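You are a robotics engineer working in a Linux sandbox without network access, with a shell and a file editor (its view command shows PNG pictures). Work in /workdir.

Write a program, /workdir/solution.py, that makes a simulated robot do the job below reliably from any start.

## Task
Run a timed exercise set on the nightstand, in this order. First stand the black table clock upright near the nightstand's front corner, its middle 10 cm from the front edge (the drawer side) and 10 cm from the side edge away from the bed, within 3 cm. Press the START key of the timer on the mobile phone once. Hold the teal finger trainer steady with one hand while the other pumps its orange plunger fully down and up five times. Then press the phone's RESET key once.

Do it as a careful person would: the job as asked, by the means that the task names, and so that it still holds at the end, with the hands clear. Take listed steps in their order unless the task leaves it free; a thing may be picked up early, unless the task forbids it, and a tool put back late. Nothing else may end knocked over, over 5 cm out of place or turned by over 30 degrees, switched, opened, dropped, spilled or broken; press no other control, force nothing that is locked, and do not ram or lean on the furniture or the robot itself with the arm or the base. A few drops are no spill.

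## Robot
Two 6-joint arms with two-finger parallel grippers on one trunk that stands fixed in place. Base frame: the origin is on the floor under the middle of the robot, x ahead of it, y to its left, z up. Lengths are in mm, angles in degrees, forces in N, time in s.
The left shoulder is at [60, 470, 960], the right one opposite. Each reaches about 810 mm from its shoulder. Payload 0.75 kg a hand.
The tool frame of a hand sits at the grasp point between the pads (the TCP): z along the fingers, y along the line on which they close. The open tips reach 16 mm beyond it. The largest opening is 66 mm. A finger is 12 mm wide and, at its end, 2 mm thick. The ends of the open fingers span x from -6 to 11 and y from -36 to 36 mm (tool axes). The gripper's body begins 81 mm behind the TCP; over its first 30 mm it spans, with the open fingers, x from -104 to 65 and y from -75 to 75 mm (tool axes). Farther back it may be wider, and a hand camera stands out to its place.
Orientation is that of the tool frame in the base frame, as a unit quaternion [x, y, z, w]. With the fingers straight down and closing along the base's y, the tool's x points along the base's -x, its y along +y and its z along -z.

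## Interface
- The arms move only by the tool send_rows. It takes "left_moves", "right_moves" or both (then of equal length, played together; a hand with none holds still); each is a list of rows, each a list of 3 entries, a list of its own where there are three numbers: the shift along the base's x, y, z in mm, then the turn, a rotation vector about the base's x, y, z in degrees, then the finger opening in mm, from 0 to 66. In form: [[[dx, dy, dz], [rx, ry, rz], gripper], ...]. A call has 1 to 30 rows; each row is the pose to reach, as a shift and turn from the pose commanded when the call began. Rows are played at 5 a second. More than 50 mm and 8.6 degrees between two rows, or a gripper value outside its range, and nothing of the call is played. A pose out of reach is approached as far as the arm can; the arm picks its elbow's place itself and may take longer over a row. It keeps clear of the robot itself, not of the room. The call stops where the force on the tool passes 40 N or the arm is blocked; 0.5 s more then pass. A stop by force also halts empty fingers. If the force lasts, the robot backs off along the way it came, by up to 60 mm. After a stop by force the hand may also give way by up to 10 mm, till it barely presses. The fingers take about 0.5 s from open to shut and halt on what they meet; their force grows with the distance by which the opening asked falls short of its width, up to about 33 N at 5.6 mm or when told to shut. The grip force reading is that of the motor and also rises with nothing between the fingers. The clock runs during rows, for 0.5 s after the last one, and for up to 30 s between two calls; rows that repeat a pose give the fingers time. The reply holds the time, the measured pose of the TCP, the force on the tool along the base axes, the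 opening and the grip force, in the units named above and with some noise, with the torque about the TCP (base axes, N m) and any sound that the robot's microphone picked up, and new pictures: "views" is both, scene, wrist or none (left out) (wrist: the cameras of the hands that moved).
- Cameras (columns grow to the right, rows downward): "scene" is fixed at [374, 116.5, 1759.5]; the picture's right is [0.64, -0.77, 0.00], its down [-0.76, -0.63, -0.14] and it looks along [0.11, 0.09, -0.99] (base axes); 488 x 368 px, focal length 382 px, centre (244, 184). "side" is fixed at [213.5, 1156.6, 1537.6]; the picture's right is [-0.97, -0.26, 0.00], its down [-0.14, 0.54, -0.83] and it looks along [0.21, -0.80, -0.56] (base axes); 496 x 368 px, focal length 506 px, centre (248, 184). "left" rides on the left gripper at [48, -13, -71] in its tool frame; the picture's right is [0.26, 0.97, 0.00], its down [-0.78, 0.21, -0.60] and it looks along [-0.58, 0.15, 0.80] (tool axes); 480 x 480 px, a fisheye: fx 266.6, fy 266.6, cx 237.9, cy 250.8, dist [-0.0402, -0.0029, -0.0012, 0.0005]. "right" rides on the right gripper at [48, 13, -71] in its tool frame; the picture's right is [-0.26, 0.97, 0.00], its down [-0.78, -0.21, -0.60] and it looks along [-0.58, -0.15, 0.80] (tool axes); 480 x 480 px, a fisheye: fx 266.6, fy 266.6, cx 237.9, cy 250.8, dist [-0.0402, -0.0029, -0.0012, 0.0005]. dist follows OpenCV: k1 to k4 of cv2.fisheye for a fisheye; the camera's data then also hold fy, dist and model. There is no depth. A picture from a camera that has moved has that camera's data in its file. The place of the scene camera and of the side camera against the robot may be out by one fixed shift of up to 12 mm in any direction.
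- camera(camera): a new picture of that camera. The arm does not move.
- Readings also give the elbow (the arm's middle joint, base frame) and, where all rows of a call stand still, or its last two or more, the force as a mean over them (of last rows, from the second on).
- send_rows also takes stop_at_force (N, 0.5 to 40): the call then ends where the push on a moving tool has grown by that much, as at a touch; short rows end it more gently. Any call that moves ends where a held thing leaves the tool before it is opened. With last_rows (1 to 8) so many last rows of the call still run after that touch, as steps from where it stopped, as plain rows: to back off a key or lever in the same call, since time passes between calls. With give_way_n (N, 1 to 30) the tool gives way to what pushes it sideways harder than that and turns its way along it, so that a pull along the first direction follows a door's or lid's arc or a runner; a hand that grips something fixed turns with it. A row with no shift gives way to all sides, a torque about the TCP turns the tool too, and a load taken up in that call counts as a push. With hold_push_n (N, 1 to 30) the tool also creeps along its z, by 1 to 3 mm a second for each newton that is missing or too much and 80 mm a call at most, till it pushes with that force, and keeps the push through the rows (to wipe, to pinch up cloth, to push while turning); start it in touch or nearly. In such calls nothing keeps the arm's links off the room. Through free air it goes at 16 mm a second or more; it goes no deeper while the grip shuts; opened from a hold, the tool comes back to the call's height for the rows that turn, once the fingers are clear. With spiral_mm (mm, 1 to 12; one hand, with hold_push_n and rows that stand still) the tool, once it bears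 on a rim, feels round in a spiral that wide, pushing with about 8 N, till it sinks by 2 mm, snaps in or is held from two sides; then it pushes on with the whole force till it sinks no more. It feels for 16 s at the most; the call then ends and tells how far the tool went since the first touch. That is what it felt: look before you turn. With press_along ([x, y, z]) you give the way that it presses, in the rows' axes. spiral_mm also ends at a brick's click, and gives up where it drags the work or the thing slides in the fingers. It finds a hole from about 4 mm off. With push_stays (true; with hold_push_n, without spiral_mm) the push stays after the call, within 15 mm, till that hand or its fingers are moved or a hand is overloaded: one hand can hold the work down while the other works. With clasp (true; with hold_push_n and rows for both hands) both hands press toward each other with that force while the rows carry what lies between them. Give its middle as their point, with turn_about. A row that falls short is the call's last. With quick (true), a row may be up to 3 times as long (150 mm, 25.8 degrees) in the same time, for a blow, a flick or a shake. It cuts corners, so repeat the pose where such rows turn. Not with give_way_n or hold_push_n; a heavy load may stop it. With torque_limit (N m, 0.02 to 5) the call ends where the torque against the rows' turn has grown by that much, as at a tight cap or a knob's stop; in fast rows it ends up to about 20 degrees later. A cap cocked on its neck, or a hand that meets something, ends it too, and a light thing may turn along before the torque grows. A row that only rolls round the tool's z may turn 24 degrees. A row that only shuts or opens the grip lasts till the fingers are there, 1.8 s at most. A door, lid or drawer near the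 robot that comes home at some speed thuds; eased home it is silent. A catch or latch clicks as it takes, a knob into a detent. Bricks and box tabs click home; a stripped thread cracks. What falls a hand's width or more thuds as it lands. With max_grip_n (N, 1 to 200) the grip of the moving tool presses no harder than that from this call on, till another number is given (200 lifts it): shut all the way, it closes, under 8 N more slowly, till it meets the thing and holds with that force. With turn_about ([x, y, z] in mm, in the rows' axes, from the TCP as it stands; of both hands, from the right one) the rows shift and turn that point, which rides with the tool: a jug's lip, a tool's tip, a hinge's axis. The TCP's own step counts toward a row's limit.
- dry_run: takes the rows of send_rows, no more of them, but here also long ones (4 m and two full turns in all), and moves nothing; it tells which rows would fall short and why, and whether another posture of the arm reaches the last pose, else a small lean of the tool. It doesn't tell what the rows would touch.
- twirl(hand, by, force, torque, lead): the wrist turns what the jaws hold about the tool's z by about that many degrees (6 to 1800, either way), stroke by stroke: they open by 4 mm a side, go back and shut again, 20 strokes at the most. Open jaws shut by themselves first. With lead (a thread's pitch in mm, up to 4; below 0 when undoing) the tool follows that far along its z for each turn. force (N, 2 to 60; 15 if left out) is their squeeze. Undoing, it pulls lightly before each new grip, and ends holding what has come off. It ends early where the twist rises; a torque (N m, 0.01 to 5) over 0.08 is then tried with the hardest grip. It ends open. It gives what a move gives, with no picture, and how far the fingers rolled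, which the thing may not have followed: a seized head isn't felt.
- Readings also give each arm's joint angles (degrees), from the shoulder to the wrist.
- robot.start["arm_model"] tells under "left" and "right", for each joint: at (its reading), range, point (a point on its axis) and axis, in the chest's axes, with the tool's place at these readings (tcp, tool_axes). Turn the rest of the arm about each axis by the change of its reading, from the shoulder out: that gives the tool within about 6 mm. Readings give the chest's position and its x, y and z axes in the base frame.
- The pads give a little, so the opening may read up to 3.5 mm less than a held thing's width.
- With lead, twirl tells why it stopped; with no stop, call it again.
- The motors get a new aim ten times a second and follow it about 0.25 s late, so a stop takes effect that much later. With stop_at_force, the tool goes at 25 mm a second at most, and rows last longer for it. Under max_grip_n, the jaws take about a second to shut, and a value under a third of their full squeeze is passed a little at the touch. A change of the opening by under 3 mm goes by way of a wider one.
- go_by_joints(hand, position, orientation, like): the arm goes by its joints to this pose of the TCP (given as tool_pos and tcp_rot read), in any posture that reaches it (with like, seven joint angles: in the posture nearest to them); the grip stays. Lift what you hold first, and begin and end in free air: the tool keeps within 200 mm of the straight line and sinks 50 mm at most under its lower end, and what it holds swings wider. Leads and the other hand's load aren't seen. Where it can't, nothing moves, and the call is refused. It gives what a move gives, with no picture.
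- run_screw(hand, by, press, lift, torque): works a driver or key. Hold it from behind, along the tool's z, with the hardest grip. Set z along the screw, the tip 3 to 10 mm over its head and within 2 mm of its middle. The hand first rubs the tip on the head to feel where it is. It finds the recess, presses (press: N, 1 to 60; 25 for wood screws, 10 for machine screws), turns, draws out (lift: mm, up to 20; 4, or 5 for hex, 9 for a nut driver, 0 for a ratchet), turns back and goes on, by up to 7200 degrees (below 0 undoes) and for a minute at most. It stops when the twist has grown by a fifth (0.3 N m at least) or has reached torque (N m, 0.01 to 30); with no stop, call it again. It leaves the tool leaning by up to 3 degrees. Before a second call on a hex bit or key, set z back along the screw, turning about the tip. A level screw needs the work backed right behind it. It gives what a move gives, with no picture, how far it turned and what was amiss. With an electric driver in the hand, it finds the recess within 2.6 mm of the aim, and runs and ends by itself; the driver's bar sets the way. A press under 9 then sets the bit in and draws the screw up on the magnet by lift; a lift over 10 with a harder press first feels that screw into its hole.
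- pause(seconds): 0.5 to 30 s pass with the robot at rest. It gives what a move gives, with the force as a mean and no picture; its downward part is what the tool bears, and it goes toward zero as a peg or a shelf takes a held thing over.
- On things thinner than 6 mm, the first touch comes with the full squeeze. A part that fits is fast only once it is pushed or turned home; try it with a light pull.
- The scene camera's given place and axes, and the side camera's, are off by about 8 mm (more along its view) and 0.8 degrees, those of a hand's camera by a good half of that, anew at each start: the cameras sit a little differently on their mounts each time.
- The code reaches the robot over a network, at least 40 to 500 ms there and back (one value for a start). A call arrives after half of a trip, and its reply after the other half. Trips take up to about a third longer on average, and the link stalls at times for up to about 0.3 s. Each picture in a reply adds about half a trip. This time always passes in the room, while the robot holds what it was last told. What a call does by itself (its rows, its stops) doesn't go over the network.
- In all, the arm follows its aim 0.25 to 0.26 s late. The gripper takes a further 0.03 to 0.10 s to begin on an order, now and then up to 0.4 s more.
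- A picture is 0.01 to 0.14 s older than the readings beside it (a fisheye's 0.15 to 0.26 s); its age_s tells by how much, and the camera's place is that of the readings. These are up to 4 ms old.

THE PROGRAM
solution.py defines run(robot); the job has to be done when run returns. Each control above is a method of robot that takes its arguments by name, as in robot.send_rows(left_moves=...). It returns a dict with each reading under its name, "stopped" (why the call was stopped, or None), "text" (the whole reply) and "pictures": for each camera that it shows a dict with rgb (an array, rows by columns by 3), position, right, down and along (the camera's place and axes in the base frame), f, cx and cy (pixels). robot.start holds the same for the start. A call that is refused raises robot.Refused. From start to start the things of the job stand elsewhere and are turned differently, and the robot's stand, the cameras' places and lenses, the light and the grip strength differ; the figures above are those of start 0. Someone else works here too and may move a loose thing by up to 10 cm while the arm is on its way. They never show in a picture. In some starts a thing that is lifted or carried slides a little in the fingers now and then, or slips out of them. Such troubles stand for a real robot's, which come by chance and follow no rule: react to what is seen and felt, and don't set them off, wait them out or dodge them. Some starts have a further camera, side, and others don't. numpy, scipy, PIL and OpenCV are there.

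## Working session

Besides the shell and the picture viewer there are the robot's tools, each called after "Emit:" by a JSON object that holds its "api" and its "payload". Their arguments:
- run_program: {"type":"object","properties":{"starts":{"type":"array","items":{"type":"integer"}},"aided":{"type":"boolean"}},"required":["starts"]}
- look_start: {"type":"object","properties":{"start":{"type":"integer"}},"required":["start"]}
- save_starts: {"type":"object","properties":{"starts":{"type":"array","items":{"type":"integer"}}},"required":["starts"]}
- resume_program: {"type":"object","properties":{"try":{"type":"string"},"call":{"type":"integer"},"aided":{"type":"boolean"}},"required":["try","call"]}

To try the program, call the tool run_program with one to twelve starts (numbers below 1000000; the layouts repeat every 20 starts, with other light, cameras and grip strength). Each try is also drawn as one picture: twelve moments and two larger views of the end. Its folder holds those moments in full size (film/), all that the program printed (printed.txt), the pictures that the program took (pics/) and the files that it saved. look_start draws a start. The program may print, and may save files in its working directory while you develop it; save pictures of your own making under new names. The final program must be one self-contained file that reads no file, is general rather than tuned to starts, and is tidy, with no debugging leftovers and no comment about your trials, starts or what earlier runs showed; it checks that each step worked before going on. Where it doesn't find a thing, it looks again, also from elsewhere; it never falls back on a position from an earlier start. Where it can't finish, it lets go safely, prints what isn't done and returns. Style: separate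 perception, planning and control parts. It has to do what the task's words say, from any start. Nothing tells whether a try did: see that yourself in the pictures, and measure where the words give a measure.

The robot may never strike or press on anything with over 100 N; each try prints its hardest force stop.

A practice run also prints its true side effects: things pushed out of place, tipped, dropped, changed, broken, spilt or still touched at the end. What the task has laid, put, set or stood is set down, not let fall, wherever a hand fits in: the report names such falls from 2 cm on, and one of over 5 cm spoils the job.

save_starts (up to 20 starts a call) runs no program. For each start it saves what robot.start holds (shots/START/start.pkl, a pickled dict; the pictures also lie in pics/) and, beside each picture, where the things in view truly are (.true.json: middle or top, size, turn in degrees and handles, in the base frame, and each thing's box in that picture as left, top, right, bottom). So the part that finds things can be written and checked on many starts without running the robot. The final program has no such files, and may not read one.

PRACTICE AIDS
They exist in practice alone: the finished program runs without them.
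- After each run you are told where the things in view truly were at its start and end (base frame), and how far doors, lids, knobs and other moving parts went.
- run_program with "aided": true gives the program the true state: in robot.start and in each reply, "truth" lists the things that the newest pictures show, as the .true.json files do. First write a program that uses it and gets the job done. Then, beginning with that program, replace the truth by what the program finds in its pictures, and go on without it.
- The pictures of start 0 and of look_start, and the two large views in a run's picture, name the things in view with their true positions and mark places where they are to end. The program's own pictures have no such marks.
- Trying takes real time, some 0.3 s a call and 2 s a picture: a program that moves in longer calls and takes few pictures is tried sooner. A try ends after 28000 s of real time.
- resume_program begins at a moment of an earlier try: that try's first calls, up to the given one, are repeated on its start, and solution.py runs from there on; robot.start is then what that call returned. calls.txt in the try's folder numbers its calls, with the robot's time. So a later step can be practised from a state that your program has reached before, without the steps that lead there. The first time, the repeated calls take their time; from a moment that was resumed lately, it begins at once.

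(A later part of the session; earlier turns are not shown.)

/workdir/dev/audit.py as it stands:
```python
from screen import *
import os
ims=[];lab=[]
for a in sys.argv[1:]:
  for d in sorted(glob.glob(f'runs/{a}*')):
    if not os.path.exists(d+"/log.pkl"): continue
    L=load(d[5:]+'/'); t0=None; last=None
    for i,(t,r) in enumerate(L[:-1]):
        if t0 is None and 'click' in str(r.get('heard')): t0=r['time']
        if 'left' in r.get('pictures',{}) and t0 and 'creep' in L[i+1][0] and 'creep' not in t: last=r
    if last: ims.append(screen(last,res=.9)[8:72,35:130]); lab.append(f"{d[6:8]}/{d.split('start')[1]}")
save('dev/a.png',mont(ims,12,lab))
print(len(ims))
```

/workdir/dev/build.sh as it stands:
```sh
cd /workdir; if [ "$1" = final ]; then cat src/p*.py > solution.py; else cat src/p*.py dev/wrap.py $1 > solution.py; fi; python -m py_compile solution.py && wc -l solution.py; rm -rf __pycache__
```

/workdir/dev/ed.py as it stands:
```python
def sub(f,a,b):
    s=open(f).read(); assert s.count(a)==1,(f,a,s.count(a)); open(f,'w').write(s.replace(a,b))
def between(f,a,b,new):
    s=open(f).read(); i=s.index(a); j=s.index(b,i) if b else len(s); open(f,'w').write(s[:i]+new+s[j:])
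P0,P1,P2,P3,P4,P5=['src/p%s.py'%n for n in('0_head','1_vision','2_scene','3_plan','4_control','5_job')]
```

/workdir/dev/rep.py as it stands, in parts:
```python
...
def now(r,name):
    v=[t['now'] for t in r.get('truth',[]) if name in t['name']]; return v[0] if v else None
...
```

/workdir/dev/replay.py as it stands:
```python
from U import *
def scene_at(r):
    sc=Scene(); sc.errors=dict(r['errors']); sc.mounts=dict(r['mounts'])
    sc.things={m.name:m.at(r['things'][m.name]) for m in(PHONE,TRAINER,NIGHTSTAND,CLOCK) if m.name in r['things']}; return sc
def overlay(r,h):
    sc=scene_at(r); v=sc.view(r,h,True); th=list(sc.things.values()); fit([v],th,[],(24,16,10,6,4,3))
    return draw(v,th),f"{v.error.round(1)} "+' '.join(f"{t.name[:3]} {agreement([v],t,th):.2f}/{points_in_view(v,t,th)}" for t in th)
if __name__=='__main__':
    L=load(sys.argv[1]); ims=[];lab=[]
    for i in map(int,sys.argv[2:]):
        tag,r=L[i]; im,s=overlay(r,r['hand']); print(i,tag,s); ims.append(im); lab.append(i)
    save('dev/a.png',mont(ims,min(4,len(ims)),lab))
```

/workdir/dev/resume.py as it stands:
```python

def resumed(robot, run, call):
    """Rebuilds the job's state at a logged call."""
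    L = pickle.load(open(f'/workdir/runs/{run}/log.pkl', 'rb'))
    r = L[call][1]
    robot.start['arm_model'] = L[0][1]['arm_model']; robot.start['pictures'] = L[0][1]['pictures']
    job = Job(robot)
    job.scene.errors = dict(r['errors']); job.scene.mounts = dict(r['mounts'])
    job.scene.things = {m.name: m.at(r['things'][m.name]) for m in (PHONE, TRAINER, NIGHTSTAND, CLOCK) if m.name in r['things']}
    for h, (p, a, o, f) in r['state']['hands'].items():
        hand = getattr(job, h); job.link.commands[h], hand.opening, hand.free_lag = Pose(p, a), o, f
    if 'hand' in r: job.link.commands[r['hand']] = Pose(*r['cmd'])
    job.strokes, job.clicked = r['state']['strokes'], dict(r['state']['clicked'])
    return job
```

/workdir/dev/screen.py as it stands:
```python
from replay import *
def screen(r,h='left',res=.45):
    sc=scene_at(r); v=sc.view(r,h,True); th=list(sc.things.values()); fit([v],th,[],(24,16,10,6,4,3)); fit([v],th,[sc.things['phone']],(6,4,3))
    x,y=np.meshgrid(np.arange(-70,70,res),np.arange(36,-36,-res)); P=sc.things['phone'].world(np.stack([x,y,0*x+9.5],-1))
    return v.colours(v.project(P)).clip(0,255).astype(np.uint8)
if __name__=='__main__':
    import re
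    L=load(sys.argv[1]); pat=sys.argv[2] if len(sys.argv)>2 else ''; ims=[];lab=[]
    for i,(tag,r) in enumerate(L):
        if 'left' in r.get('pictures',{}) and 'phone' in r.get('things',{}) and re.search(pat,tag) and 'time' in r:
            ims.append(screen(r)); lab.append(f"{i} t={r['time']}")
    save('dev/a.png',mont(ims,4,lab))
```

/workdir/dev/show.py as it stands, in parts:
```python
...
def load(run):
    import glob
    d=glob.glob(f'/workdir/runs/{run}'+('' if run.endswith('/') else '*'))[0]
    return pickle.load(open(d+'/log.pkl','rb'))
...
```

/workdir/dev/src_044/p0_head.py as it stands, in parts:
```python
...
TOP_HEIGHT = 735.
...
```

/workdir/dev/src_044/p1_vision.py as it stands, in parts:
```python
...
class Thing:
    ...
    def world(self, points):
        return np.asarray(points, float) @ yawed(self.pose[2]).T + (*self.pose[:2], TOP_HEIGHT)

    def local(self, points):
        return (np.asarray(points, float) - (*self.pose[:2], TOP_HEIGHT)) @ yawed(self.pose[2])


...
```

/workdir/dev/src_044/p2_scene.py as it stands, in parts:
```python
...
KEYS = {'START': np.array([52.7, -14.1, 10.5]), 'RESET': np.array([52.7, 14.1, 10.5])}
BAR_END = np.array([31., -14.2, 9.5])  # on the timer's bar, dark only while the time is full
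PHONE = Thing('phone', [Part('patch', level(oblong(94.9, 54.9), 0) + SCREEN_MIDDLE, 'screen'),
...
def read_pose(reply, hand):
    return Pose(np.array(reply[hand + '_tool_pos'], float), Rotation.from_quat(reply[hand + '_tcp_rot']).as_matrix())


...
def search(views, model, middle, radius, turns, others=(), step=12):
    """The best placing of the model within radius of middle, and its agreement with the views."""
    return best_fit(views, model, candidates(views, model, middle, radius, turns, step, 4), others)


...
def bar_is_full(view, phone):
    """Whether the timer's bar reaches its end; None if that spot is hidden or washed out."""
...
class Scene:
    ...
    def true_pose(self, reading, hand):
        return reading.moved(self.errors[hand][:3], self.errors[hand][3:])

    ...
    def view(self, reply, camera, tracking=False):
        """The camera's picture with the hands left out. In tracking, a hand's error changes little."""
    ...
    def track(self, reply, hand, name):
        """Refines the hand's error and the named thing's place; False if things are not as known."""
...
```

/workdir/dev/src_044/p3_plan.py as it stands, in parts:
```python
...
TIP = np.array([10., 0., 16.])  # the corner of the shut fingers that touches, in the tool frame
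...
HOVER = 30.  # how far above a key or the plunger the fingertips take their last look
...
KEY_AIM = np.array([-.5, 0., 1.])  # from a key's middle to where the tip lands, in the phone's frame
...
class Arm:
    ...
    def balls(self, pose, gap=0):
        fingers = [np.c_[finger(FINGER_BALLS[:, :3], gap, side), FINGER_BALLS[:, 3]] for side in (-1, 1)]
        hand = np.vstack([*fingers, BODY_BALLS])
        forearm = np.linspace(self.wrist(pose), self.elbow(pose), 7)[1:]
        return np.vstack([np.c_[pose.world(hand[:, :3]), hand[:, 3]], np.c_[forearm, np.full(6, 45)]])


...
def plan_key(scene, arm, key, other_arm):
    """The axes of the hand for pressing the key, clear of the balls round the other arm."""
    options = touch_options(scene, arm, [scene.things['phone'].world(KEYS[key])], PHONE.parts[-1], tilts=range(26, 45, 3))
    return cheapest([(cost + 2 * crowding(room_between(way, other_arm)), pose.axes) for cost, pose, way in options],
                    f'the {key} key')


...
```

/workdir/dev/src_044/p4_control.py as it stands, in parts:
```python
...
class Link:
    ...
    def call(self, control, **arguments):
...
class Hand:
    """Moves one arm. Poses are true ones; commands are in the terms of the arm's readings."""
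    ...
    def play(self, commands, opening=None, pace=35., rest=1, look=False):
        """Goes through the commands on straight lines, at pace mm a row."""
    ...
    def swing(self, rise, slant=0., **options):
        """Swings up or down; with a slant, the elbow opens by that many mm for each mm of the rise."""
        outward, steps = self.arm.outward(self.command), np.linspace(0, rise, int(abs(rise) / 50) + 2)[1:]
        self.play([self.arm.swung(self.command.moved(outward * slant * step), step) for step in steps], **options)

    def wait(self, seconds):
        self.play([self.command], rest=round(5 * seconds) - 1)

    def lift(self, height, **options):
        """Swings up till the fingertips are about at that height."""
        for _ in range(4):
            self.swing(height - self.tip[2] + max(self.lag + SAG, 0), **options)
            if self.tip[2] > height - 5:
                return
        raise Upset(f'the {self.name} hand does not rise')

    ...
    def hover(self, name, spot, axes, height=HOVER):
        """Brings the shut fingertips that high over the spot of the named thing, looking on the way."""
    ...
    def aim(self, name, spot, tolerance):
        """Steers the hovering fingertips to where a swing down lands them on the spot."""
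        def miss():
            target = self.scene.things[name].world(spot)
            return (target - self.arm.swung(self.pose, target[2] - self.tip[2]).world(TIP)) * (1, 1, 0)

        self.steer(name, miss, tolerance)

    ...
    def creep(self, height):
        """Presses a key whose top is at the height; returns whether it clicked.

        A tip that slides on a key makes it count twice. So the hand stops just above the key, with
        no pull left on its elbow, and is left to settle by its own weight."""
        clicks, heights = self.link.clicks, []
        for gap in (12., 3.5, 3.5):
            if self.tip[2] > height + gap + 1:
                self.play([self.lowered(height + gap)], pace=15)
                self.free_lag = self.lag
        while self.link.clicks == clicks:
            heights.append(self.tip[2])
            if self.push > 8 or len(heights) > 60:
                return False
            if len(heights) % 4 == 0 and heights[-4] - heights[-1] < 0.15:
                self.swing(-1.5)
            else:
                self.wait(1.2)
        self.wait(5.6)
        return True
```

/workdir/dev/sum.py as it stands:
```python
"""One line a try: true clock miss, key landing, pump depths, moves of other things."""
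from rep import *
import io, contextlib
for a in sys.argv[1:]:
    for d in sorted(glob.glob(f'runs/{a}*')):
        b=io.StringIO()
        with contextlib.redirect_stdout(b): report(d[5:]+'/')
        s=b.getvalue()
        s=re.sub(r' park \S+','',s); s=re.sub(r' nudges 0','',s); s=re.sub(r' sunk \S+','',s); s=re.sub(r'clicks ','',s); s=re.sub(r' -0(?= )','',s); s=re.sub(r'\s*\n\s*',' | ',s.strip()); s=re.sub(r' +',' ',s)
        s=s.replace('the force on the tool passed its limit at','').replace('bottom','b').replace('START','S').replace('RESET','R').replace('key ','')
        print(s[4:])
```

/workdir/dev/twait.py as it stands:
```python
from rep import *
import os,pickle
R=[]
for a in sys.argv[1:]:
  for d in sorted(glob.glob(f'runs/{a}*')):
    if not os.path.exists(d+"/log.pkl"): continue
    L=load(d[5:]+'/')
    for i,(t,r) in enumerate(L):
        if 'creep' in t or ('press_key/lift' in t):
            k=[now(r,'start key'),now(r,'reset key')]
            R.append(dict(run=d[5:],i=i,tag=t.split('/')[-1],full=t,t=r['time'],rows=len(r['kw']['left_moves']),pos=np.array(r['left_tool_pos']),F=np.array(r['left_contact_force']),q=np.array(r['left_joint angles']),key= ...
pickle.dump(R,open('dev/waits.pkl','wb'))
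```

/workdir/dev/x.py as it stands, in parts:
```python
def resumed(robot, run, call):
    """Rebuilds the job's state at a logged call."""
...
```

```bash
cd /workdir && cat > dev/e9.py <<'E'

def _wait(self, seconds):
    self.link.call('pause', seconds=seconds + .5)
def keys(self):
    hand = self.left
    for n in range(24):
        key = ('START', 'RESET')[n % 2]; spot = KEYS[key] + KEY_AIM
        if n:
            hand.hover('phone', spot, plan_key(self.scene, hand.arm, key, self.right.arm.balls(self.right.pose)))
            hand.aim('phone', spot, 1.5)
        hand.creep(TOP_HEIGHT + spot[2])
        hand.lift(TOP_HEIGHT + spot[2] + HOVER, pace=45, rest=2, look=True)
def _run(robot):
    Hand.wait = _wait
    keys(resumed(robot, '045_start24', 49))
E
cat dev/resume.py dev/e9.py > dev/x.py; sh dev/build.sh dev/x.py
```

```text
1365 solution.py
```

Emit:
{"api": "resume_program", "payload": {"try": "045_start24", "call": 49, "aided": true}}

```text
start 24: the program ran to its end; ended at 1095 s after 476 calls; force stops 0; side effects: none; picture: runs/046_start24/film.png
truly, at the start (base frame, mm): table clock middle [521.0, -42.0, 802.0], turned -149.0 degrees; nightstand top top [523.0, 297.0, 735.0], turned -135.0 degrees; phone start key middle [565.0, 137.0, 745.0], slid to -0.0 (shut 0.0, open 1.0); finger press trainer middle [452.0, 47.0, 752.0], turned 119.0 degrees; trainer plunger middle [452.0, 47.0, 788.0], slid to -0.0 (shut 0.0, open 15.0); phone reset key middle [584.0, 157.0, 745.0], slid to -0.0 (shut 0.0, open 1.0); mobile phone middle [537.0, 184.0, 740.0], turned -45.0 degrees; bedside lamp switch middle [673.0, 232.0, 782.0], slid to -0.0 (shut 0.0, open 4.0); bedside lamp middle [764.0, 212.0, 1132.0], turned -135.0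 degrees
truly, at the end (base frame, mm): table clock middle [368.0, 171.0, 802.0], turned -135.0 degrees; nightstand top top [523.0, 297.0, 735.0], turned -135.0 degrees; phone start key middle [563.0, 138.0, 745.0], slid to -0.0 (shut 0.0, open 1.0); finger press trainer middle [452.0, 47.0, 752.0], turned 119.0 degrees; trainer plunger middle [452.0, 47.0, 788.0], slid to -0.0 (shut 0.0, open 15.0); phone reset key middle [583.0, 158.0, 745.0], slid to -0.0 (shut 0.0, open 1.0); mobile phone middle [536.0, 185.0, 740.0], turned -45.0 degrees; bedside lamp switch middle [673.0, 232.0, 782.0], slid to -0.0 (shut 0.0, open 4.0); bedside lamp middle [764.0, 212.0, 1132.0], turned -135.0 degrees; top nightstand drawer middle [586.0, 253.0, 600.0], slid to 0.0 (shut 0.0, open 330.0)
truly, parts that move: phone start key slides from 0 (shut) to 1 (open) mm: -0 at the start, -0 to 1 on the way, -0 at the end; trainer plunger slides from 0 (shut) to 15 (open) mm: -0 at the start, -0 to -0 on the way, -0 at the end; phone reset key slides from 0 (shut) to 1 (open) mm: -0 at the start, -0 to 1 on the way, -0 at the end; bedside lamp switch slides from 0 (shut) to 4 (open) mm: -0 at the start, -0 to -0 on the way, -0 at the end; top nightstand drawer slides from 0 (shut) to 330 (open) mm: 0 at the start, 0 to 0 on the way, 0 at the end
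```

```bash
cd /workdir && cat > dev/tjump.py <<'E'
from rep import *
def mf(r):
    m=re.search(r'left_mean force: (\[.*?\])',r['text']); return np.array(eval(m.group(1))) if m else None
for a in sys.argv[1:]:
  for d in sorted(glob.glob(f'runs/{a}*')):
    L=load(d[5:]+'/'); D=[]; line=''
    for (t0,a0),(t,b) in zip(L,L[1:]):
        if 'creep' in t:
            k=max(now(b,'start key') or 0,now(b,'reset key') or 0)
            if 'wait' in t and 'wait' in t0: x=np.linalg.norm((mf(b)-mf(a0))[:2]); D.append(x); line+=' J%.0f'%x if x>2.5 else ''
            line+=(' N' if 'swing' in t else '' if 'wait' in t else ' v')+(' %.1f'%k if k>0 else '.')+'!'*str(b.get('heard')).count('click')
        elif 'creep' in t0: print(line,'| lift','!'*str(b.get('heard')).count('click')); line=''
    print(d,len(D),np.percentile(D,[50,90,99,100]).round(1))
E
python dev/tjump.py 046
```

```text
 v. v......... 0.2 0.4 0.5 0.6! 0.9 | lift 
 v. v.... J3 0.1 0.3 0.5 0.7! 1.0 | lift 
 v. v..... 0.1 0.4 0.6 0.8! 1.0 | lift 
 v. v...... 0.1 0.3 0.4 0.6 0.7! 1.0 | lift 
 v. v..... 0.1 0.4 0.6! 1.0 | lift 
 v. v.......... 0.1 0.3 0.4 0.6 0.7! 1.0 | lift 
 v. v...... 0.1 0.3 0.4 0.6 0.7! 1.0 | lift !
 v. v.... 0.2 0.5 0.7! 1.0 | lift 
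 v. v....... 0.2 0.4 0.5 0.6! 1.0 | lift 
 v. v.... 0.1 0.4 0.7! 1.0 | lift 
 v. v...... 0.3 0.5 0.7! 1.0 | lift 
 v. v.. J3...... 0.1 0.3 0.5 0.6! 1.0 | lift 
 v. v....... 0.1 0.2 0.4 0.6 0.7! 1.0 | lift 
 v. v... 0.1 0.5 0.8! 1.0 | lift 
 v. v.... 0.1 0.3 0.5 0.7! 1.0 | lift 
 v. v..... J4. 0.1 0.3 0.5 0.7! 1.0 | lift 
 v. v........ 0.1 0.3 0.4 0.6 0.7! 1.0 | lift 
 v. v....... 0.2 0.4 0.5 0.7! 1.0 | lift 
 v. v. v.... 0.3 0.5 0.8! 1.0 | lift 
 v. v... 0.1 0.4 0.6 0.8! 1.0 | lift 
 v. v... J3..... 0.2 0.4 0.5 0.7! 1.0 | lift 
 v. v....... 0.1 0.3 0.5 0.6! 1.0 | lift 
 v. v..... 0.2 0.4 0.6 0.8! 1.0 | lift 
 v. v.... 0.1 0.3 0.5 0.7! 1.0 | lift 
runs/046_start24 211 [0.4 1.  2.8 4.4]
```

```bash
cd /workdir && cat > dev/tbar3.py <<'E'
from replay import *
import os
import replay
G=replay.bar_is_full.__globals__
res={}; ends=[]
for a in sys.argv[1:]:
  for d in sorted(glob.glob(f'runs/{a}*')):
    if not os.path.exists(d+"/log.pkl"): continue
    L=load(d[5:]+'/'); n=0
    for i,(t,r) in enumerate(L[:-1]):
        if ('press_key/lift' in t or t=='keys/lift/swing') and 'left' in r.get('pictures',{}) and 'lift' not in L[i+1][0]:
            sc=scene_at(r); ok=sc.track(r,'left','phone'); v=sc.view(r,'left',True); ph=sc.things['phone']
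            key='S' if ph.local(sc.true_pose(read_pose(L[i-1][1],'left'),'left').world(TIP))[1]<0 else 'R'
            out=[]
            for x in (31,28,27,26,24,22,20):
                G['BAR_END']=np.array([x,-14.2,9.5]); out.append({True:'F',False:'.',None:'?'}[bar_is_full(v,ph)])
            res.setdefault(key+' '+''.join(out),[]).append(d[6:8]+'/'+d.split('start')[1])
for k in sorted(res): print(k,len(res[k]),res[k][:6])
E
python dev/tbar3.py 030 031 032 037 043 044 045
```

```text
R FFFF??? 6 ['37/73', '37/86', '43/93', '44/101', '44/110', '45/33']
R FFFFF?? 3 ['30/33', '30/46', '43/89']
R FFFFFF? 4 ['30/41', '44/106', '45/112', '45/117']
R FFFFFFF 60 ['30/15', '30/24', '30/39', '30/42', '30/44', '30/47']
S ....... 62 ['30/15', '30/24', '30/33', '30/39', '30/41', '30/42']
S ......F 3 ['31/49', '43/93', '44/105']
S .....?? 1 ['32/57']
S .....FF 1 ['30/45']
S .FFFFFF 1 ['45/24']
S ????..F 1 ['31/45']
S ??????. 2 ['37/73', '37/83']
S ??????? 3 ['32/67', '43/95', '44/108']
S FFFFFFF 1 ['45/33']
```

```bash
cd /workdir && python - <<'E'
import sys; sys.path.insert(0,'dev')
from ed import *
sub(P2,"BAR_END = np.array([31., -14.2, 9.5])  # on the timer's bar, dark only while the time is full",
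       "BAR_END = np.array([27., -14.2, 9.5])  # on the timer's bar, dark till the timer has run for about 6 s")
sub(P4,"""        self.play([self.command], rest=round(5 * seconds) - 1)
""","""        self.link.call('pause', seconds=seconds)
""")
sub(P4,"""            if len(heights) % 4 == 0 and heights[-4] - heights[-1] < 0.15:
                self.swing(-1.5)
            else:
                self.wait(1.2)
        self.wait(5.6)
""","""            if len(heights) % 8 == 0 and heights[-8] - heights[-1] < 0.15:
                self.swing(-1.5)
            else:
                self.wait(1.7)
        self.wait(6.2)
""")
E
sh dev/build.sh; sed -i "s/rows=len(r\['kw'\]\['left_moves'\])/rows=0/" dev/twait.py
```

```text
1336 solution.py
```

Emit:
{"api": "run_program", "payload": {"starts": [33,118,119,120,121,122,123,124,125,126,127,128], "aided": true}}

```text
start 33: the program ran to its end; ended at 226 s after 115 calls; force stops 0; side effects: none; picture: runs/047_start33/film.png
truly, at the start (base frame, mm): table clock middle [518.0, 22.0, 802.0], turned -149.0 degrees; nightstand top top [488.0, 332.0, 735.0], turned -135.0 degrees; phone start key middle [529.0, 172.0, 745.0], slid to -0.0 (shut 0.0, open 1.0); finger press trainer middle [450.0, 115.0, 752.0], turned 49.0 degrees; trainer plunger middle [450.0, 115.0, 788.0], slid to -0.0 (shut 0.0, open 15.0); phone reset key middle [549.0, 192.0, 745.0], slid to -0.0 (shut 0.0, open 1.0); mobile phone middle [502.0, 219.0, 740.0], turned -45.0 degrees; bedside lamp switch middle [638.0, 267.0, 782.0], slid to -0.0 (shut 0.0, open 4.0); bedside lamp middle [728.0, 247.0, 1132.0], turned -135.0 degrees
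truly, at the end (base frame, mm): table clock middle [331.0, 200.0, 802.0], turned -133.0 degrees; nightstand top top [488.0, 332.0, 735.0], turned -135.0 degrees; phone start key middle [529.0, 172.0, 745.0], slid to -0.0 (shut 0.0, open 1.0); finger press trainer middle [450.0, 115.0, 752.0], turned 49.0 degrees; trainer plunger middle [450.0, 115.0, 788.0], slid to -0.0 (shut 0.0, open 15.0); phone reset key middle [549.0, 192.0, 745.0], slid to -0.0 (shut 0.0, open 1.0); mobile phone middle [502.0, 219.0, 740.0], turned -45.0 degrees
truly, parts that move: phone start key slides from 0 (shut) to 1 (open) mm: -0 at the start, -0 to 1 on the way, -0 at the end; trainer plunger slides from 0 (shut) to 15 (open) mm: -0 at the start, -0 to 15 on the way, -0 at the end; phone reset key slides from 0 (shut) to 1 (open) mm: -0 at the start, -0 to 1 on the way, -0 at the end; bedside lamp switch slides from 0 (shut) to 4 (open) mm: -0 at the start, -0 to -0 on the way, -0 at the end; top nightstand drawer slides from 0 (shut) to 330 (open) mm: 0 at the start, 0 to 0 on the way, 0 at the end

start 118: the program ran to its end; ended at 210 s after 100 calls; force stops 0; side effects: none; picture: runs/047_start118/film.png
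truly, at the start (base frame, mm): table clock middle [554.0, -87.0, 802.0], turned -149.0 degrees; nightstand top top [559.0, 262.0, 735.0], turned -135.0 degrees; phone start key middle [600.0, 102.0, 745.0], slid to -0.0 (shut 0.0, open 1.0); finger press trainer middle [515.0, 56.0, 752.0], turned -39.0 degrees; trainer plunger middle [515.0, 56.0, 788.0], slid to -0.0 (shut 0.0, open 15.0); phone reset key middle [620.0, 121.0, 745.0], slid to -0.0 (shut 0.0, open 1.0); mobile phone middle [573.0, 149.0, 740.0], turned -45.0 degrees
truly, at the end (base frame, mm): table clock middle [405.0, 128.0, 802.0], turned -140.0 degrees; nightstand top top [559.0, 262.0, 735.0], turned -135.0 degrees; phone start key middle [600.0, 102.0, 745.0], slid to -0.0 (shut 0.0, open 1.0); finger press trainer middle [516.0, 57.0, 752.0], turned -39.0 degrees; trainer plunger middle [516.0, 57.0, 788.0], slid to -0.0 (shut 0.0, open 15.0); phone reset key middle [620.0, 121.0, 745.0], slid to -0.0 (shut 0.0, open 1.0)
truly, parts that move: phone start key slides from 0 (shut) to 1 (open) mm: -0 at the start, -0 to 1 on the way, -0 at the end; trainer plunger slides from 0 (shut) to 15 (open) mm: -0 at the start, -0 to 15 on the way, -0 at the end; phone reset key slides from 0 (shut) to 1 (open) mm: -0 at the start, -0 to 1 on the way, -0 at the end; bedside lamp switch slides from 0 (shut) to 4 (open) mm: -0 at the start, -0 to -0 on the way, -0 at the end; top nightstand drawer slides from 0 (shut) to 330 (open) mm: 0 at the start, 0 to 0 on the way, 0 at the end

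start 119: the program ran to its end; ended at 212 s after 113 calls; force stops 0; side effects: none; picture: runs/047_start119/film.png
truly, at the start (base frame, mm): table clock middle [524.0, -42.0, 802.0], turned -149.0 degrees; nightstand top top [488.0, 262.0, 735.0], turned -135.0 degrees; phone start key middle [529.0, 102.0, 745.0], slid to -0.0 (shut 0.0, open 1.0); finger press trainer middle [437.0, 21.0, 752.0], turned 56.0 degrees; trainer plunger middle [437.0, 21.0, 788.0], slid to -0.0 (shut 0.0, open 15.0); phone reset key middle [549.0, 121.0, 745.0], slid to -0.0 (shut 0.0, open 1.0); mobile phone middle [502.0, 149.0, 740.0], turned -45.0 degrees; bedside lamp switch middle [638.0, 197.0, 782.0], slid to -0.0 (shut 0.0, open 4.0); bedside lamp middle [728.0, 177.0, 1132.0], turned -135.0 degrees
truly, at the end (base frame, mm): table clock middle [324.0, 128.0, 802.0], turned -134.0 degrees; nightstand top top [488.0, 262.0, 735.0], turned -135.0 degrees; phone start key middle [529.0, 102.0, 745.0], slid to -0.0 (shut 0.0, open 1.0); finger press trainer middle [437.0, 21.0, 752.0], turned 56.0 degrees; trainer plunger middle [437.0, 21.0, 788.0], slid to -0.0 (shut 0.0, open 15.0); phone reset key middle [549.0, 121.0, 745.0], slid to -0.0 (shut 0.0, open 1.0); mobile phone middle [502.0, 149.0, 740.0], turned -45.0 degrees
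truly, parts that move: phone start key slides from 0 (shut) to 1 (open) mm: -0 at the start, -0 to 1 on the way, -0 at the end; trainer plunger slides from 0 (shut) to 15 (open) mm: -0 at the start, -0 to 15 on the way, -0 at the end; phone reset key slides from 0 (shut) to 1 (open) mm: -0 at the start, -0 to 0.9 on the way, -0 at the end; bedside lamp switch slides from 0 (shut) to 4 (open) mm: -0 at the start, -0 to -0 on the way, -0 at the end; top nightstand drawer slides from 0 (shut) to 330 (open) mm: 0 at the start, 0 to 0 on the way, 0 at the end

start 120: the program ran to its end; ended at 201 s after 106 calls; force stops 0; side effects: none; picture: runs/047_start120/film.png
truly, at the start (base frame, mm): table clock middle [538.0, -73.0, 802.0], turned -149.0 degrees; nightstand top top [559.0, 262.0, 735.0], turned -135.0 degrees; phone start key middle [600.0, 101.0, 745.0], slid to -0.0 (shut 0.0, open 1.0); finger press trainer middle [503.0, 47.0, 752.0], turned -123.0 degrees; trainer plunger middle [503.0, 47.0, 788.0], slid to -0.0 (shut 0.0, open 15.0); phone reset key middle [620.0, 121.0, 745.0], slid to -0.0 (shut 0.0, open 1.0); mobile phone middle [573.0, 148.0, 740.0], turned -45.0 degrees; bedside lamp switch middle [709.0, 197.0, 782.0], slid to -0.0 (shut 0.0, open 4.0)
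truly, at the end (base frame, mm): table clock middle [404.0, 134.0, 802.0], turned -138.0 degrees; nightstand top top [559.0, 262.0, 735.0], turned -135.0 degrees; finger press trainer middle [503.0, 47.0, 752.0], turned -123.0 degrees; trainer plunger middle [503.0, 47.0, 788.0], slid to -0.0 (shut 0.0, open 15.0)
truly, parts that move: phone start key slides from 0 (shut) to 1 (open) mm: -0 at the start, -0 to 1 on the way, -0 at the end; trainer plunger slides from 0 (shut) to 15 (open) mm: -0 at the start, -0 to 15 on the way, -0 at the end; phone reset key slides from 0 (shut) to 1 (open) mm: -0 at the start, -0 to 1 on the way, -0 at the end; bedside lamp switch slides from 0 (shut) to 4 (open) mm: -0 at the start, -0 to -0 on the way, -0 at the end; top nightstand drawer slides from 0 (shut) to 330 (open) mm: 0 at the start, 0 to 0 on the way, 0 at the end

start 121: the program ran to its end; ended at 989 s after 468 calls; force stops 3, the hardest at 40 N; side effects: none; picture: runs/047_start121/film.png
truly, at the start (base frame, mm): table clock middle [551.0, 15.0, 802.0], turned -149.0 degrees; nightstand top top [523.0, 297.0, 735.0], turned -135.0 degrees; phone start key middle [565.0, 137.0, 745.0], slid to -0.0 (shut 0.0, open 1.0); finger press trainer middle [433.0, 47.0, 752.0], turned -131.0 degrees; trainer plunger middle [433.0, 47.0, 788.0], slid to -0.0 (shut 0.0, open 15.0); phone reset key middle [584.0, 157.0, 745.0], slid to -0.0 (shut 0.0, open 1.0); mobile phone middle [537.0, 184.0, 740.0], turned -45.0 degrees; bedside lamp switch middle [673.0, 232.0, 782.0], slid to -0.0 (shut 0.0, open 4.0); bedside lamp middle [764.0, 212.0, 1132.0], turned -135.0 degrees
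truly, at the end (base frame, mm): table clock middle [366.0, 169.0, 802.0], turned -136.0 degrees; nightstand top top [523.0, 297.0, 735.0], turned -135.0 degrees; phone start key middle [571.0, 135.0, 745.0], slid to -0.0 (shut 0.0, open 1.0); finger press trainer middle [433.0, 47.0, 752.0], turned -131.0 degrees; trainer plunger middle [433.0, 47.0, 788.0], slid to -0.0 (shut 0.0, open 15.0); phone reset key middle [590.0, 155.0, 745.0], slid to -0.0 (shut 0.0, open 1.0); mobile phone middle [543.0, 181.0, 740.0], turned -44.0 degrees
truly, parts that move: phone start key slides from 0 (shut) to 1 (open) mm: -0 at the start, -0 to 1 on the way, -0 at the end; trainer plunger slides from 0 (shut) to 15 (open) mm: -0 at the start, -0 to 15 on the way, -0 at the end; phone reset key slides from 0 (shut) to 1 (open) mm: -0 at the start, -0 to 1 on the way, -0 at the end; bedside lamp switch slides from 0 (shut) to 4 (open) mm: -0 at the start, -0 to -0 on the way, -0 at the end; top nightstand drawer slides from 0 (shut) to 330 (open) mm: 0 at the start, 0 to 0 on the way, 0 at the end
Setback: the clock slipped out of the fingers.
Setback: the timer did not follow the START key.
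Setback: the timer did not follow the START key.
Setback: the timer did not follow the START key.
Setback: the plunger did not go fully down.
Setback: the trainer or a thing beside it is not where it was.
Setback: the timer did not follow the RESET key.

start 122: the program ran to its end; ended at 246 s after 108 calls; force stops 0; side effects: none; picture: runs/047_start122/film.png
truly, at the start (base frame, mm): table clock middle [525.0, -50.0, 802.0], turned -149.0 degrees; nightstand top top [523.0, 297.0, 735.0], turned -135.0 degrees; phone start key middle [565.0, 137.0, 745.0], slid to -0.0 (shut 0.0, open 1.0); finger press trainer middle [444.0, 65.0, 752.0], turned 127.0 degrees; trainer plunger middle [444.0, 65.0, 788.0], slid to -0.0 (shut 0.0, open 15.0); phone reset key middle [584.0, 157.0, 745.0], slid to -0.0 (shut 0.0, open 1.0); mobile phone middle [537.0, 184.0, 740.0], turned -45.0 degrees; bedside lamp switch middle [673.0, 232.0, 782.0], slid to -0.0 (shut 0.0, open 4.0); bedside lamp middle [764.0, 212.0, 1132.0], turned -135.0 degrees
truly, at the end (base frame, mm): table clock middle [368.0, 166.0, 802.0], turned -135.0 degrees; nightstand top top [523.0, 297.0, 735.0], turned -135.0 degrees; phone start key middle [564.0, 137.0, 745.0], slid to -0.0 (shut 0.0, open 1.0); finger press trainer middle [444.0, 65.0, 752.0], turned 127.0 degrees; trainer plunger middle [444.0, 65.0, 788.0], slid to -0.0 (shut 0.0, open 15.0); phone reset key middle [584.0, 157.0, 745.0], slid to -0.0 (shut 0.0, open 1.0); mobile phone middle [537.0, 184.0, 740.0], turned -45.0 degrees
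truly, parts that move: phone start key slides from 0 (shut) to 1 (open) mm: -0 at the start, -0 to 1 on the way, -0 at the end; trainer plunger slides from 0 (shut) to 15 (open) mm: -0 at the start, -0 to 15 on the way, -0 at the end; phone reset key slides from 0 (shut) to 1 (open) mm: -0 at the start, -0 to 1 on the way, -0 at the end; bedside lamp switch slides from 0 (shut) to 4 (open) mm: -0 at the start, -0 to -0 on the way, -0 at the end; top nightstand drawer slides from 0 (shut) to 330 (open) mm: 0 at the start, 0 to 0 on the way, 0 at the end

start 123: the program ran to its end; ended at 188 s after 103 calls; force stops 0; side effects: none; picture: runs/047_start123/film.png
truly, at the start (base frame, mm): table clock middle [560.0, -72.0, 802.0], turned -149.0 degrees; nightstand top top [523.0, 226.0, 735.0], turned -135.0 degrees; phone start key middle [565.0, 66.0, 745.0], slid to -0.0 (shut 0.0, open 1.0); finger press trainer middle [463.0, 1.0, 752.0], turned 120.0 degrees; trainer plunger middle [463.0, 1.0, 788.0], slid to -0.0 (shut 0.0, open 15.0); phone reset key middle [584.0, 86.0, 745.0], slid to -0.0 (shut 0.0, open 1.0); mobile phone middle [537.0, 113.0, 740.0], turned -45.0 degrees
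truly, at the end (base frame, mm): table clock middle [366.0, 106.0, 802.0], turned -146.0 degrees; nightstand top top [523.0, 226.0, 735.0], turned -135.0 degrees; phone start key middle [565.0, 66.0, 745.0], slid to -0.0 (shut 0.0, open 1.0); finger press trainer middle [463.0, 1.0, 752.0], turned 120.0 degrees; trainer plunger middle [463.0, 1.0, 788.0], slid to -0.0 (shut 0.0, open 15.0); mobile phone middle [537.0, 113.0, 740.0], turned -45.0 degrees
truly, parts that move: phone start key slides from 0 (shut) to 1 (open) mm: -0 at the start, -0 to 1 on the way, -0 at the end; trainer plunger slides from 0 (shut) to 15 (open) mm: -0 at the start, -0 to 15 on the way, -0 at the end; phone reset key slides from 0 (shut) to 1 (open) mm: -0 at the start, -0 to 1 on the way, -0 at the end; bedside lamp switch slides from 0 (shut) to 4 (open) mm: -0 at the start, -0 to -0 on the way, -0 at the end; top nightstand drawer slides from 0 (shut) to 330 (open) mm: 0 at the start, 0 to 0 on the way, 0 at the end

start 124: the program ran to its end; ended at 248 s after 130 calls; force stops 0; side effects: none; picture: runs/047_start124/film.png
truly, at the start (base frame, mm): table clock middle [521.0, -42.0, 802.0], turned -149.0 degrees; nightstand top top [523.0, 297.0, 735.0], turned -135.0 degrees; phone start key middle [565.0, 137.0, 745.0], slid to -0.0 (shut 0.0, open 1.0); finger press trainer middle [452.0, 47.0, 752.0], turned 119.0 degrees; trainer plunger middle [452.0, 47.0, 788.0], slid to -0.0 (shut 0.0, open 15.0); phone reset key middle [584.0, 157.0, 745.0], slid to -0.0 (shut 0.0, open 1.0); mobile phone middle [537.0, 184.0, 740.0], turned -45.0 degrees; bedside lamp switch middle [673.0, 232.0, 782.0], slid to -0.0 (shut 0.0, open 4.0); bedside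 lamp middle [764.0, 212.0, 1132.0], turned -135.0 degrees; top nightstand drawer middle [586.0, 253.0, 600.0], slid to 0.0 (shut 0.0, open 330.0)
truly, at the end (base frame, mm): table clock middle [369.0, 172.0, 802.0], turned -134.0 degrees; nightstand top top [523.0, 297.0, 735.0], turned -135.0 degrees; phone start key middle [564.0, 137.0, 745.0], slid to -0.0 (shut 0.0, open 1.0); finger press trainer middle [452.0, 48.0, 752.0], turned 119.0 degrees; trainer plunger middle [452.0, 48.0, 788.0], slid to -0.0 (shut 0.0, open 15.0); phone reset key middle [584.0, 157.0, 745.0], slid to -0.0 (shut 0.0, open 1.0)
truly, parts that move: phone start key slides from 0 (shut) to 1 (open) mm: -0 at the start, -0 to 1 on the way, -0 at the end; trainer plunger slides from 0 (shut) to 15 (open) mm: -0 at the start, -0 to 15 on the way, -0 at the end; phone reset key slides from 0 (shut) to 1 (open) mm: -0 at the start, -0 to 1 on the way, -0 at the end; bedside lamp switch slides from 0 (shut) to 4 (open) mm: -0 at the start, -0 to -0 on the way, -0 at the end; top nightstand drawer slides from 0 (shut) to 330 (open) mm: 0 at the start, 0 to 0 on the way, 0 at the end
Setback: the clock slid by 42 mm in the fingers.

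start 125: the program ran to its end; ended at 186 s after 103 calls; force stops 0; side effects: none; picture: runs/047_start125/film.png
truly, at the start (base frame, mm): table clock middle [605.0, -39.0, 802.0], turned -149.0 degrees; nightstand top top [594.0, 297.0, 735.0], turned -135.0 degrees; phone start key middle [635.0, 137.0, 745.0], slid to -0.0 (shut 0.0, open 1.0); finger press trainer middle [499.0, 42.0, 752.0], turned -27.0 degrees; trainer plunger middle [499.0, 42.0, 788.0], slid to -0.0 (shut 0.0, open 15.0); phone reset key middle [655.0, 157.0, 745.0], slid to -0.0 (shut 0.0, open 1.0); mobile phone middle [608.0, 184.0, 740.0], turned -45.0 degrees; bedside lamp switch middle [744.0, 232.0, 782.0], slid to -0.0 (shut 0.0, open 4.0)
truly, at the end (base frame, mm): table clock middle [434.0, 158.0, 802.0], turned -129.0 degrees; nightstand top top [594.0, 297.0, 735.0], turned -135.0 degrees; phone start key middle [635.0, 137.0, 745.0], slid to -0.0 (shut 0.0, open 1.0); finger press trainer middle [498.0, 42.0, 752.0], turned -27.0 degrees; trainer plunger middle [498.0, 42.0, 788.0], slid to -0.0 (shut 0.0, open 15.0); phone reset key middle [655.0, 157.0, 745.0], slid to -0.0 (shut 0.0, open 1.0)
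truly, parts that move: phone start key slides from 0 (shut) to 1 (open) mm: -0 at the start, -0 to 1 on the way, -0 at the end; trainer plunger slides from 0 (shut) to 15 (open) mm: -0 at the start, -0 to 15 on the way, -0 at the end; phone reset key slides from 0 (shut) to 1 (open) mm: -0 at the start, -0 to 1 on the way, -0 at the end; bedside lamp switch slides from 0 (shut) to 4 (open) mm: -0 at the start, -0 to -0 on the way, -0 at the end; top nightstand drawer slides from 0 (shut) to 330 (open) mm: 0 at the start, 0 to 0 on the way, 0 at the end

start 126: the program ran to its end; ended at 219 s after 111 calls; force stops 0; side effects: none; picture: runs/047_start126/film.png
truly, at the start (base frame, mm): table clock middle [464.0, -13.0, 802.0], turned -149.0 degrees; nightstand top top [488.0, 332.0, 735.0], turned -135.0 degrees; phone start key middle [529.0, 172.0, 745.0], slid to -0.0 (shut 0.0, open 1.0); finger press trainer middle [404.0, 93.0, 752.0], turned 148.0 degrees; trainer plunger middle [404.0, 93.0, 788.0], slid to -0.0 (shut 0.0, open 15.0); phone reset key middle [549.0, 192.0, 745.0], slid to -0.0 (shut 0.0, open 1.0); mobile phone middle [502.0, 219.0, 740.0], turned -45.0 degrees; bedside lamp middle [728.0, 248.0, 1132.0], turned -135.0 degrees; bedside lamp switch middle [638.0, 267.0, 782.0], slid to -0.0 (shut 0.0, open 4.0)
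truly, at the end (base frame, mm): table clock middle [334.0, 208.0, 802.0], turned -123.0 degrees; nightstand top top [488.0, 332.0, 735.0], turned -135.0 degrees; phone start key middle [529.0, 172.0, 745.0], slid to -0.0 (shut 0.0, open 1.0); finger press trainer middle [404.0, 93.0, 752.0], turned 148.0 degrees; trainer plunger middle [404.0, 93.0, 788.0], slid to -0.0 (shut 0.0, open 15.0); phone reset key middle [549.0, 192.0, 745.0], slid to -0.0 (shut 0.0, open 1.0); mobile phone middle [502.0, 219.0, 740.0], turned -45.0 degrees
truly, parts that move: phone start key slides from 0 (shut) to 1 (open) mm: -0 at the start, -0 to 0.9 on the way, -0 at the end; trainer plunger slides from 0 (shut) to 15 (open) mm: -0 at the start, -0 to 15 on the way, -0 at the end; phone reset key slides from 0 (shut) to 1 (open) mm: -0 at the start, -0 to 1 on the way, -0 at the end; bedside lamp switch slides from 0 (shut) to 4 (open) mm: -0 at the start, -0 to -0 on the way, -0 at the end; top nightstand drawer slides from 0 (shut) to 330 (open) mm: 0 at the start, 0 to 0 on the way, 0 at the end

start 127: the program ran to its end; ended at 194 s after 108 calls; force stops 0; side effects: none; picture: runs/047_start127/film.png
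truly, at the start (base frame, mm): table clock middle [560.0, -1.0, 802.0], turned -149.0 degrees; nightstand top top [523.0, 297.0, 735.0], turned -135.0 degrees; phone start key middle [565.0, 137.0, 745.0], slid to -0.0 (shut 0.0, open 1.0); finger press trainer middle [456.0, 56.0, 752.0], turned -103.0 degrees; trainer plunger middle [456.0, 56.0, 788.0], slid to -0.0 (shut 0.0, open 15.0); phone reset key middle [584.0, 157.0, 745.0], slid to -0.0 (shut 0.0, open 1.0); mobile phone middle [537.0, 184.0, 740.0], turned -45.0 degrees; bedside lamp switch middle [673.0, 232.0, 782.0], slid to -0.0 (shut 0.0, open 4.0); bedside lamp middle [764.0, 212.0, 1132.0], turned -135.0 degrees
truly, at the end (base frame, mm): table clock middle [370.0, 169.0, 802.0], turned -136.0 degrees; nightstand top top [523.0, 297.0, 735.0], turned -135.0 degrees; phone start key middle [564.0, 137.0, 745.0], slid to -0.0 (shut 0.0, open 1.0); finger press trainer middle [456.0, 56.0, 752.0], turned -103.0 degrees; trainer plunger middle [456.0, 56.0, 788.0], slid to -0.0 (shut 0.0, open 15.0); phone reset key middle [584.0, 156.0, 745.0], slid to -0.0 (shut 0.0, open 1.0)
truly, parts that move: phone start key slides from 0 (shut) to 1 (open) mm: -0 at the start, -0 to 1 on the way, -0 at the end; trainer plunger slides from 0 (shut) to 15 (open) mm: -0 at the start, -0 to 15 on the way, -0 at the end; phone reset key slides from 0 (shut) to 1 (open) mm: -0 at the start, -0 to 1 on the way, -0 at the end; bedside lamp switch slides from 0 (shut) to 4 (open) mm: -0 at the start, -0 to -0 on the way, -0 at the end; top nightstand drawer slides from 0 (shut) to 330 (open) mm: 0 at the start, 0 to 0 on the way, 0 at the end

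start 128: the program ran to its end; ended at 241 s after 109 calls; force stops 0; side effects: none; picture: runs/047_start128/film.png
truly, at the start (base frame, mm): table clock middle [537.0, -34.0, 802.0], turned -149.0 degrees; nightstand top top [523.0, 297.0, 735.0], turned -135.0 degrees; phone start key middle [565.0, 137.0, 745.0], slid to -0.0 (shut 0.0, open 1.0); finger press trainer middle [460.0, 62.0, 752.0], turned -75.0 degrees; trainer plunger middle [460.0, 62.0, 788.0], slid to -0.0 (shut 0.0, open 15.0); phone reset key middle [584.0, 157.0, 745.0], slid to -0.0 (shut 0.0, open 1.0); mobile phone middle [537.0, 184.0, 740.0], turned -45.0 degrees
truly, at the end (base frame, mm): table clock middle [367.0, 166.0, 802.0], turned -136.0 degrees; nightstand top top [523.0, 297.0, 735.0], turned -135.0 degrees; phone start key middle [564.0, 137.0, 745.0], slid to -0.0 (shut 0.0, open 1.0); finger press trainer middle [459.0, 63.0, 752.0], turned -76.0 degrees; trainer plunger middle [459.0, 63.0, 788.0], slid to -0.0 (shut 0.0, open 15.0); phone reset key middle [584.0, 157.0, 745.0], slid to -0.0 (shut 0.0, open 1.0); mobile phone middle [537.0, 184.0, 740.0], turned -45.0 degrees
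truly, parts that move: phone start key slides from 0 (shut) to 1 (open) mm: -0 at the start, -0 to 1 on the way, -0 at the end; trainer plunger slides from 0 (shut) to 15 (open) mm: -0 at the start, -0 to 15 on the way, -0 at the end; phone reset key slides from 0 (shut) to 1 (open) mm: -0 at the start, -0 to 1 on the way, -0 at the end; bedside lamp switch slides from 0 (shut) to 4 (open) mm: -0 at the start, -0 to -0 on the way, -0 at the end; top nightstand drawer slides from 0 (shut) to 330 (open) mm: 0 at the start, 0 to 0 on the way, 0 at the end
```

```bash
cd /workdir; python dev/sum.py 047 | cut -c1-900; python - <<'E'
import sys; sys.path.insert(0,'dev')
from replay import *
np.set_printoptions(precision=1,suppress=True)
L=load('047_start121/')
for i,(t,r) in enumerate(L[:24]): print(i,t,[k for k in r.get('pictures',{})],r.get('mounts',{}).get('left'))
E
```

```text
start118/ maxF 25@prepa | S 1+0 at[-0. -0.7 -0.9] 12s 0.7->1.0 bar False | R 1+0 at[-1.6 -1.3 -0.1] 12s 0.7->1.0 bar True | pump 13 15 15 15 15 15 15 b 784.0 holdFz 14..17 z 769 done 43s
start119/ maxF 26@move_ | S 1+0 at[-0.9 1.1 -0.1] 14s 0.6->1.0 bar False | R 1+1 at[-0. 0. -0.5] 26s 0.6->0.9 bar True | pump 14 15 15 15 15 15 15 b 783.8 holdFz 13..14 z 769 done 38s
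start120/ maxF 35@exerc | S 1+0 at[-2.2 1.3 0. ] 7s 0.9->1.0 bar False | R 1+0 at[-0.4 0.9 -0.1] 14s 0.8->1.0 bar True | pump 12.4 15 15 15 14.2 15 15 15 15 b 784.7 holdFz 11..13 z 768 done 41s
start121/ maxF 34@lift | S 0+0 at[ 2.5 -0.8 3. ] 140s nudges 6 -0.0->-0.0 bar True | S 0+0 at[ 3.4 -0.3 2.7] 141s nudges 5 -0.0->-0.0 bar True | S 0+0 at[2. 1.9 3.2] 139s nudges 6 -0.0->-0.0 bar True | S 1+0 at[-0.5 2.1 3.5] 2s 1.0->1.0 bar False | R 0+0 at[4.6 2. 3.3] 110s nudges 6 -0.0->-0.0 bar False | R 1+0 at[-0.3 1.2 3.5] 0s 1.0->1.0 bar True | pump 14.5 15 15 15 15 15 15 15 15 15 15 15 b 788.0 holdFz 12..15 z 769 done 517s | ! 20 ove_loaded/<lambda>/lift/swing stopped in row 7 (right hand): the held thing left the tool; the commanded pose None | ! 38 ove_loaded/<lambda>/lift/swing stopped in row 3 (right hand):  40 N (t None | ! 40 ove_loaded/<lambda>/lift/swing stopped in row 4 (right hand):  40 N (t None | ! 42 ove_loaded/<lambda>/lift/swing stopped in row 3 (right hand):  40 N (t None
start122/ maxF 24@pump | S 1+0 at[-1.1 2.7 -0.2] 16s 0.6->1.0 bar False | R 1+1 at[-0.5 0.9 0.3] 19s 0.6->1.0 bar True | pump 12.9 14.9 15 15 15 15 15 b 784.7 holdFz 13..15 z 770 done 46s
start123/ maxF 30@exerc | S 1+0 at[-0.4 -0.1 -0.4] 9s 0.6->1.0 bar None | R 1+0 at[-2.3 -1.5 -0.5] 16s 0.7->1.0 bar True | pump 11 13.5 14.6 15 15 15 15 15 b 783.6 holdFz 19..22 z 770 done 36s
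start124/ maxF 22@exerc | S 1+0 at[ 0.4 -0.6 -0.5] 16s 0.7->1.0 bar False | R 1+0 at[-0.3 -0.3 0. ] 16s 0.6->1.0 bar True | pump 12.8 15 15 15 15 15 15 b 783.8 holdFz 13..15 z 770 done 36s
start125/ maxF 29@exerc | S 1+0 at[-0.2 -0.2 -0.4] 16s 0.7->1.0 bar False | R 1+0 at[ 0.1 0.3 -0.7] 7s 0.8->1.0 bar True | pump 11.8 13.7 15 15 15 15 15 15 b 784.0 holdFz 12..14 z 769 done 37s
start126/ maxF 26@pump | S 1+0 at[-0.1 -0. -0.4] 36s 0.7->0.9 bar False | R 1+0 at[-0.8 -0.5 0.2] 10s 0.7->1.0 bar True | pump 15 15 15 15 15 15 b 785.0 holdFz 12..14 z 769 done 36s
start127/ maxF 25@hold_ | S 1+0 at[-1. -0.6 -0.9] 22s 0.7->1.0 bar False | R 1+0 at[-3.7 0.2 -0.2] 9s 0.7->1.0 bar None | pump 13.7 14.9 15 15 15 15 15 b 784.4 holdFz 13..14 z 770 done 34s
start128/ maxF 25@pump | S 1+0 at[-0.1 -0.2 -1.1] 24s 0.8->1.0 bar False | R 1+0 at[ 0.3 -1.6 -0.8] 18s 0.7->1.0 bar True | pump 11.5 14 15 15 15 15 15 15 b 782.6 holdFz 12..14 z 769 done 44s
start33/ maxF 37@pump | S 1+0 at[0.3 0.7 0.2] 26s 0.7->1.0 bar False | R 1+0 at[-2.5 -0.3 -0. ] 19s 0.7->1.0 bar True | pump 15 15 15 15 15 15 15 15 b 786.0 holdFz 12..14 z 768 done 38s
0 start ['scene', 'right', 'left', 'side'] None
1 calibrate_cameras/travel [] [0. 0. 0. 0. 0. 0.]
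2 calibrate_cameras/travel ['left'] [0. 0. 0. 0. 0. 0.]
3 calibrate_cameras ['left'] [0. 0. 0. 0. 0. 0.]
4 calibrate_cameras/travel [] [-1.2  0.2  5.  -0.2  0.2  0.6]
5 calibrate_cameras/travel ['right'] [-1.2  0.2  5.  -0.2  0.2  0.6]
6 calibrate_cameras ['right'] [-1.2  0.2  5.  -0.2  0.2  0.6]
7 look_around/travel [] [-1.2  0.2  5.  -0.2  0.2  0.6]
8 look_around/travel [] [-1.2  0.2  5.  -0.2  0.2  0.6]
9 look_around/travel [] [-1.2  0.2  5.  -0.2  0.2  0.6]
10 look_around/travel [] [-1.2  0.2  5.  -0.2  0.2  0.6]
11 look_around ['scene'] [-1.2  0.2  5.  -0.2  0.2  0.6]
12 look_around ['right'] [-1.2  0.2  5.  -0.2  0.2  0.6]
13 look_around ['left'] [-1.2  0.2  5.  -0.2  0.2  0.6]
14 look_around ['side'] [-1.2  0.2  5.  -0.2  0.2  0.6]
15 place_clock/move_clock/approach_clock/travel [] [-1.2  0.2  5.  -0.2  0.2  0.6]
16 place_clock/move_clock/approach_clock/travel ['right'] [-1.2  0.2  5.  -0.2  0.2  0.6]
17 place_clock/move_clock/approach_clock ['right'] [-1.2  0.2  5.  -0.2  0.2  0.6]
18 place_clock/move_clock/approach_clock [] [-1.2  0.2  5.  -0.2  0.2  0.6]
19 place_clock/move_clock/grip_clock [] [-1.2  0.2  5.  -0.2  0.2  0.6]
20 place_clock/move_clock/lift_clock/move_loaded/<lambda>/lift/swing ['right'] [-1.2  0.2  5.  -0.2  0.2  0.6]
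21 place_clock/move_clock/release_clock [] [-1.2  0.2  5.  -0.2  0.2  0.6]
22 place_clock/move_clock/release_clock [] [-1.2  0.2  5.  -0.2  0.2  0.6]
23 look_around/travel [] [-1.2  0.2  5.  -0.2  0.2  0.6]
```

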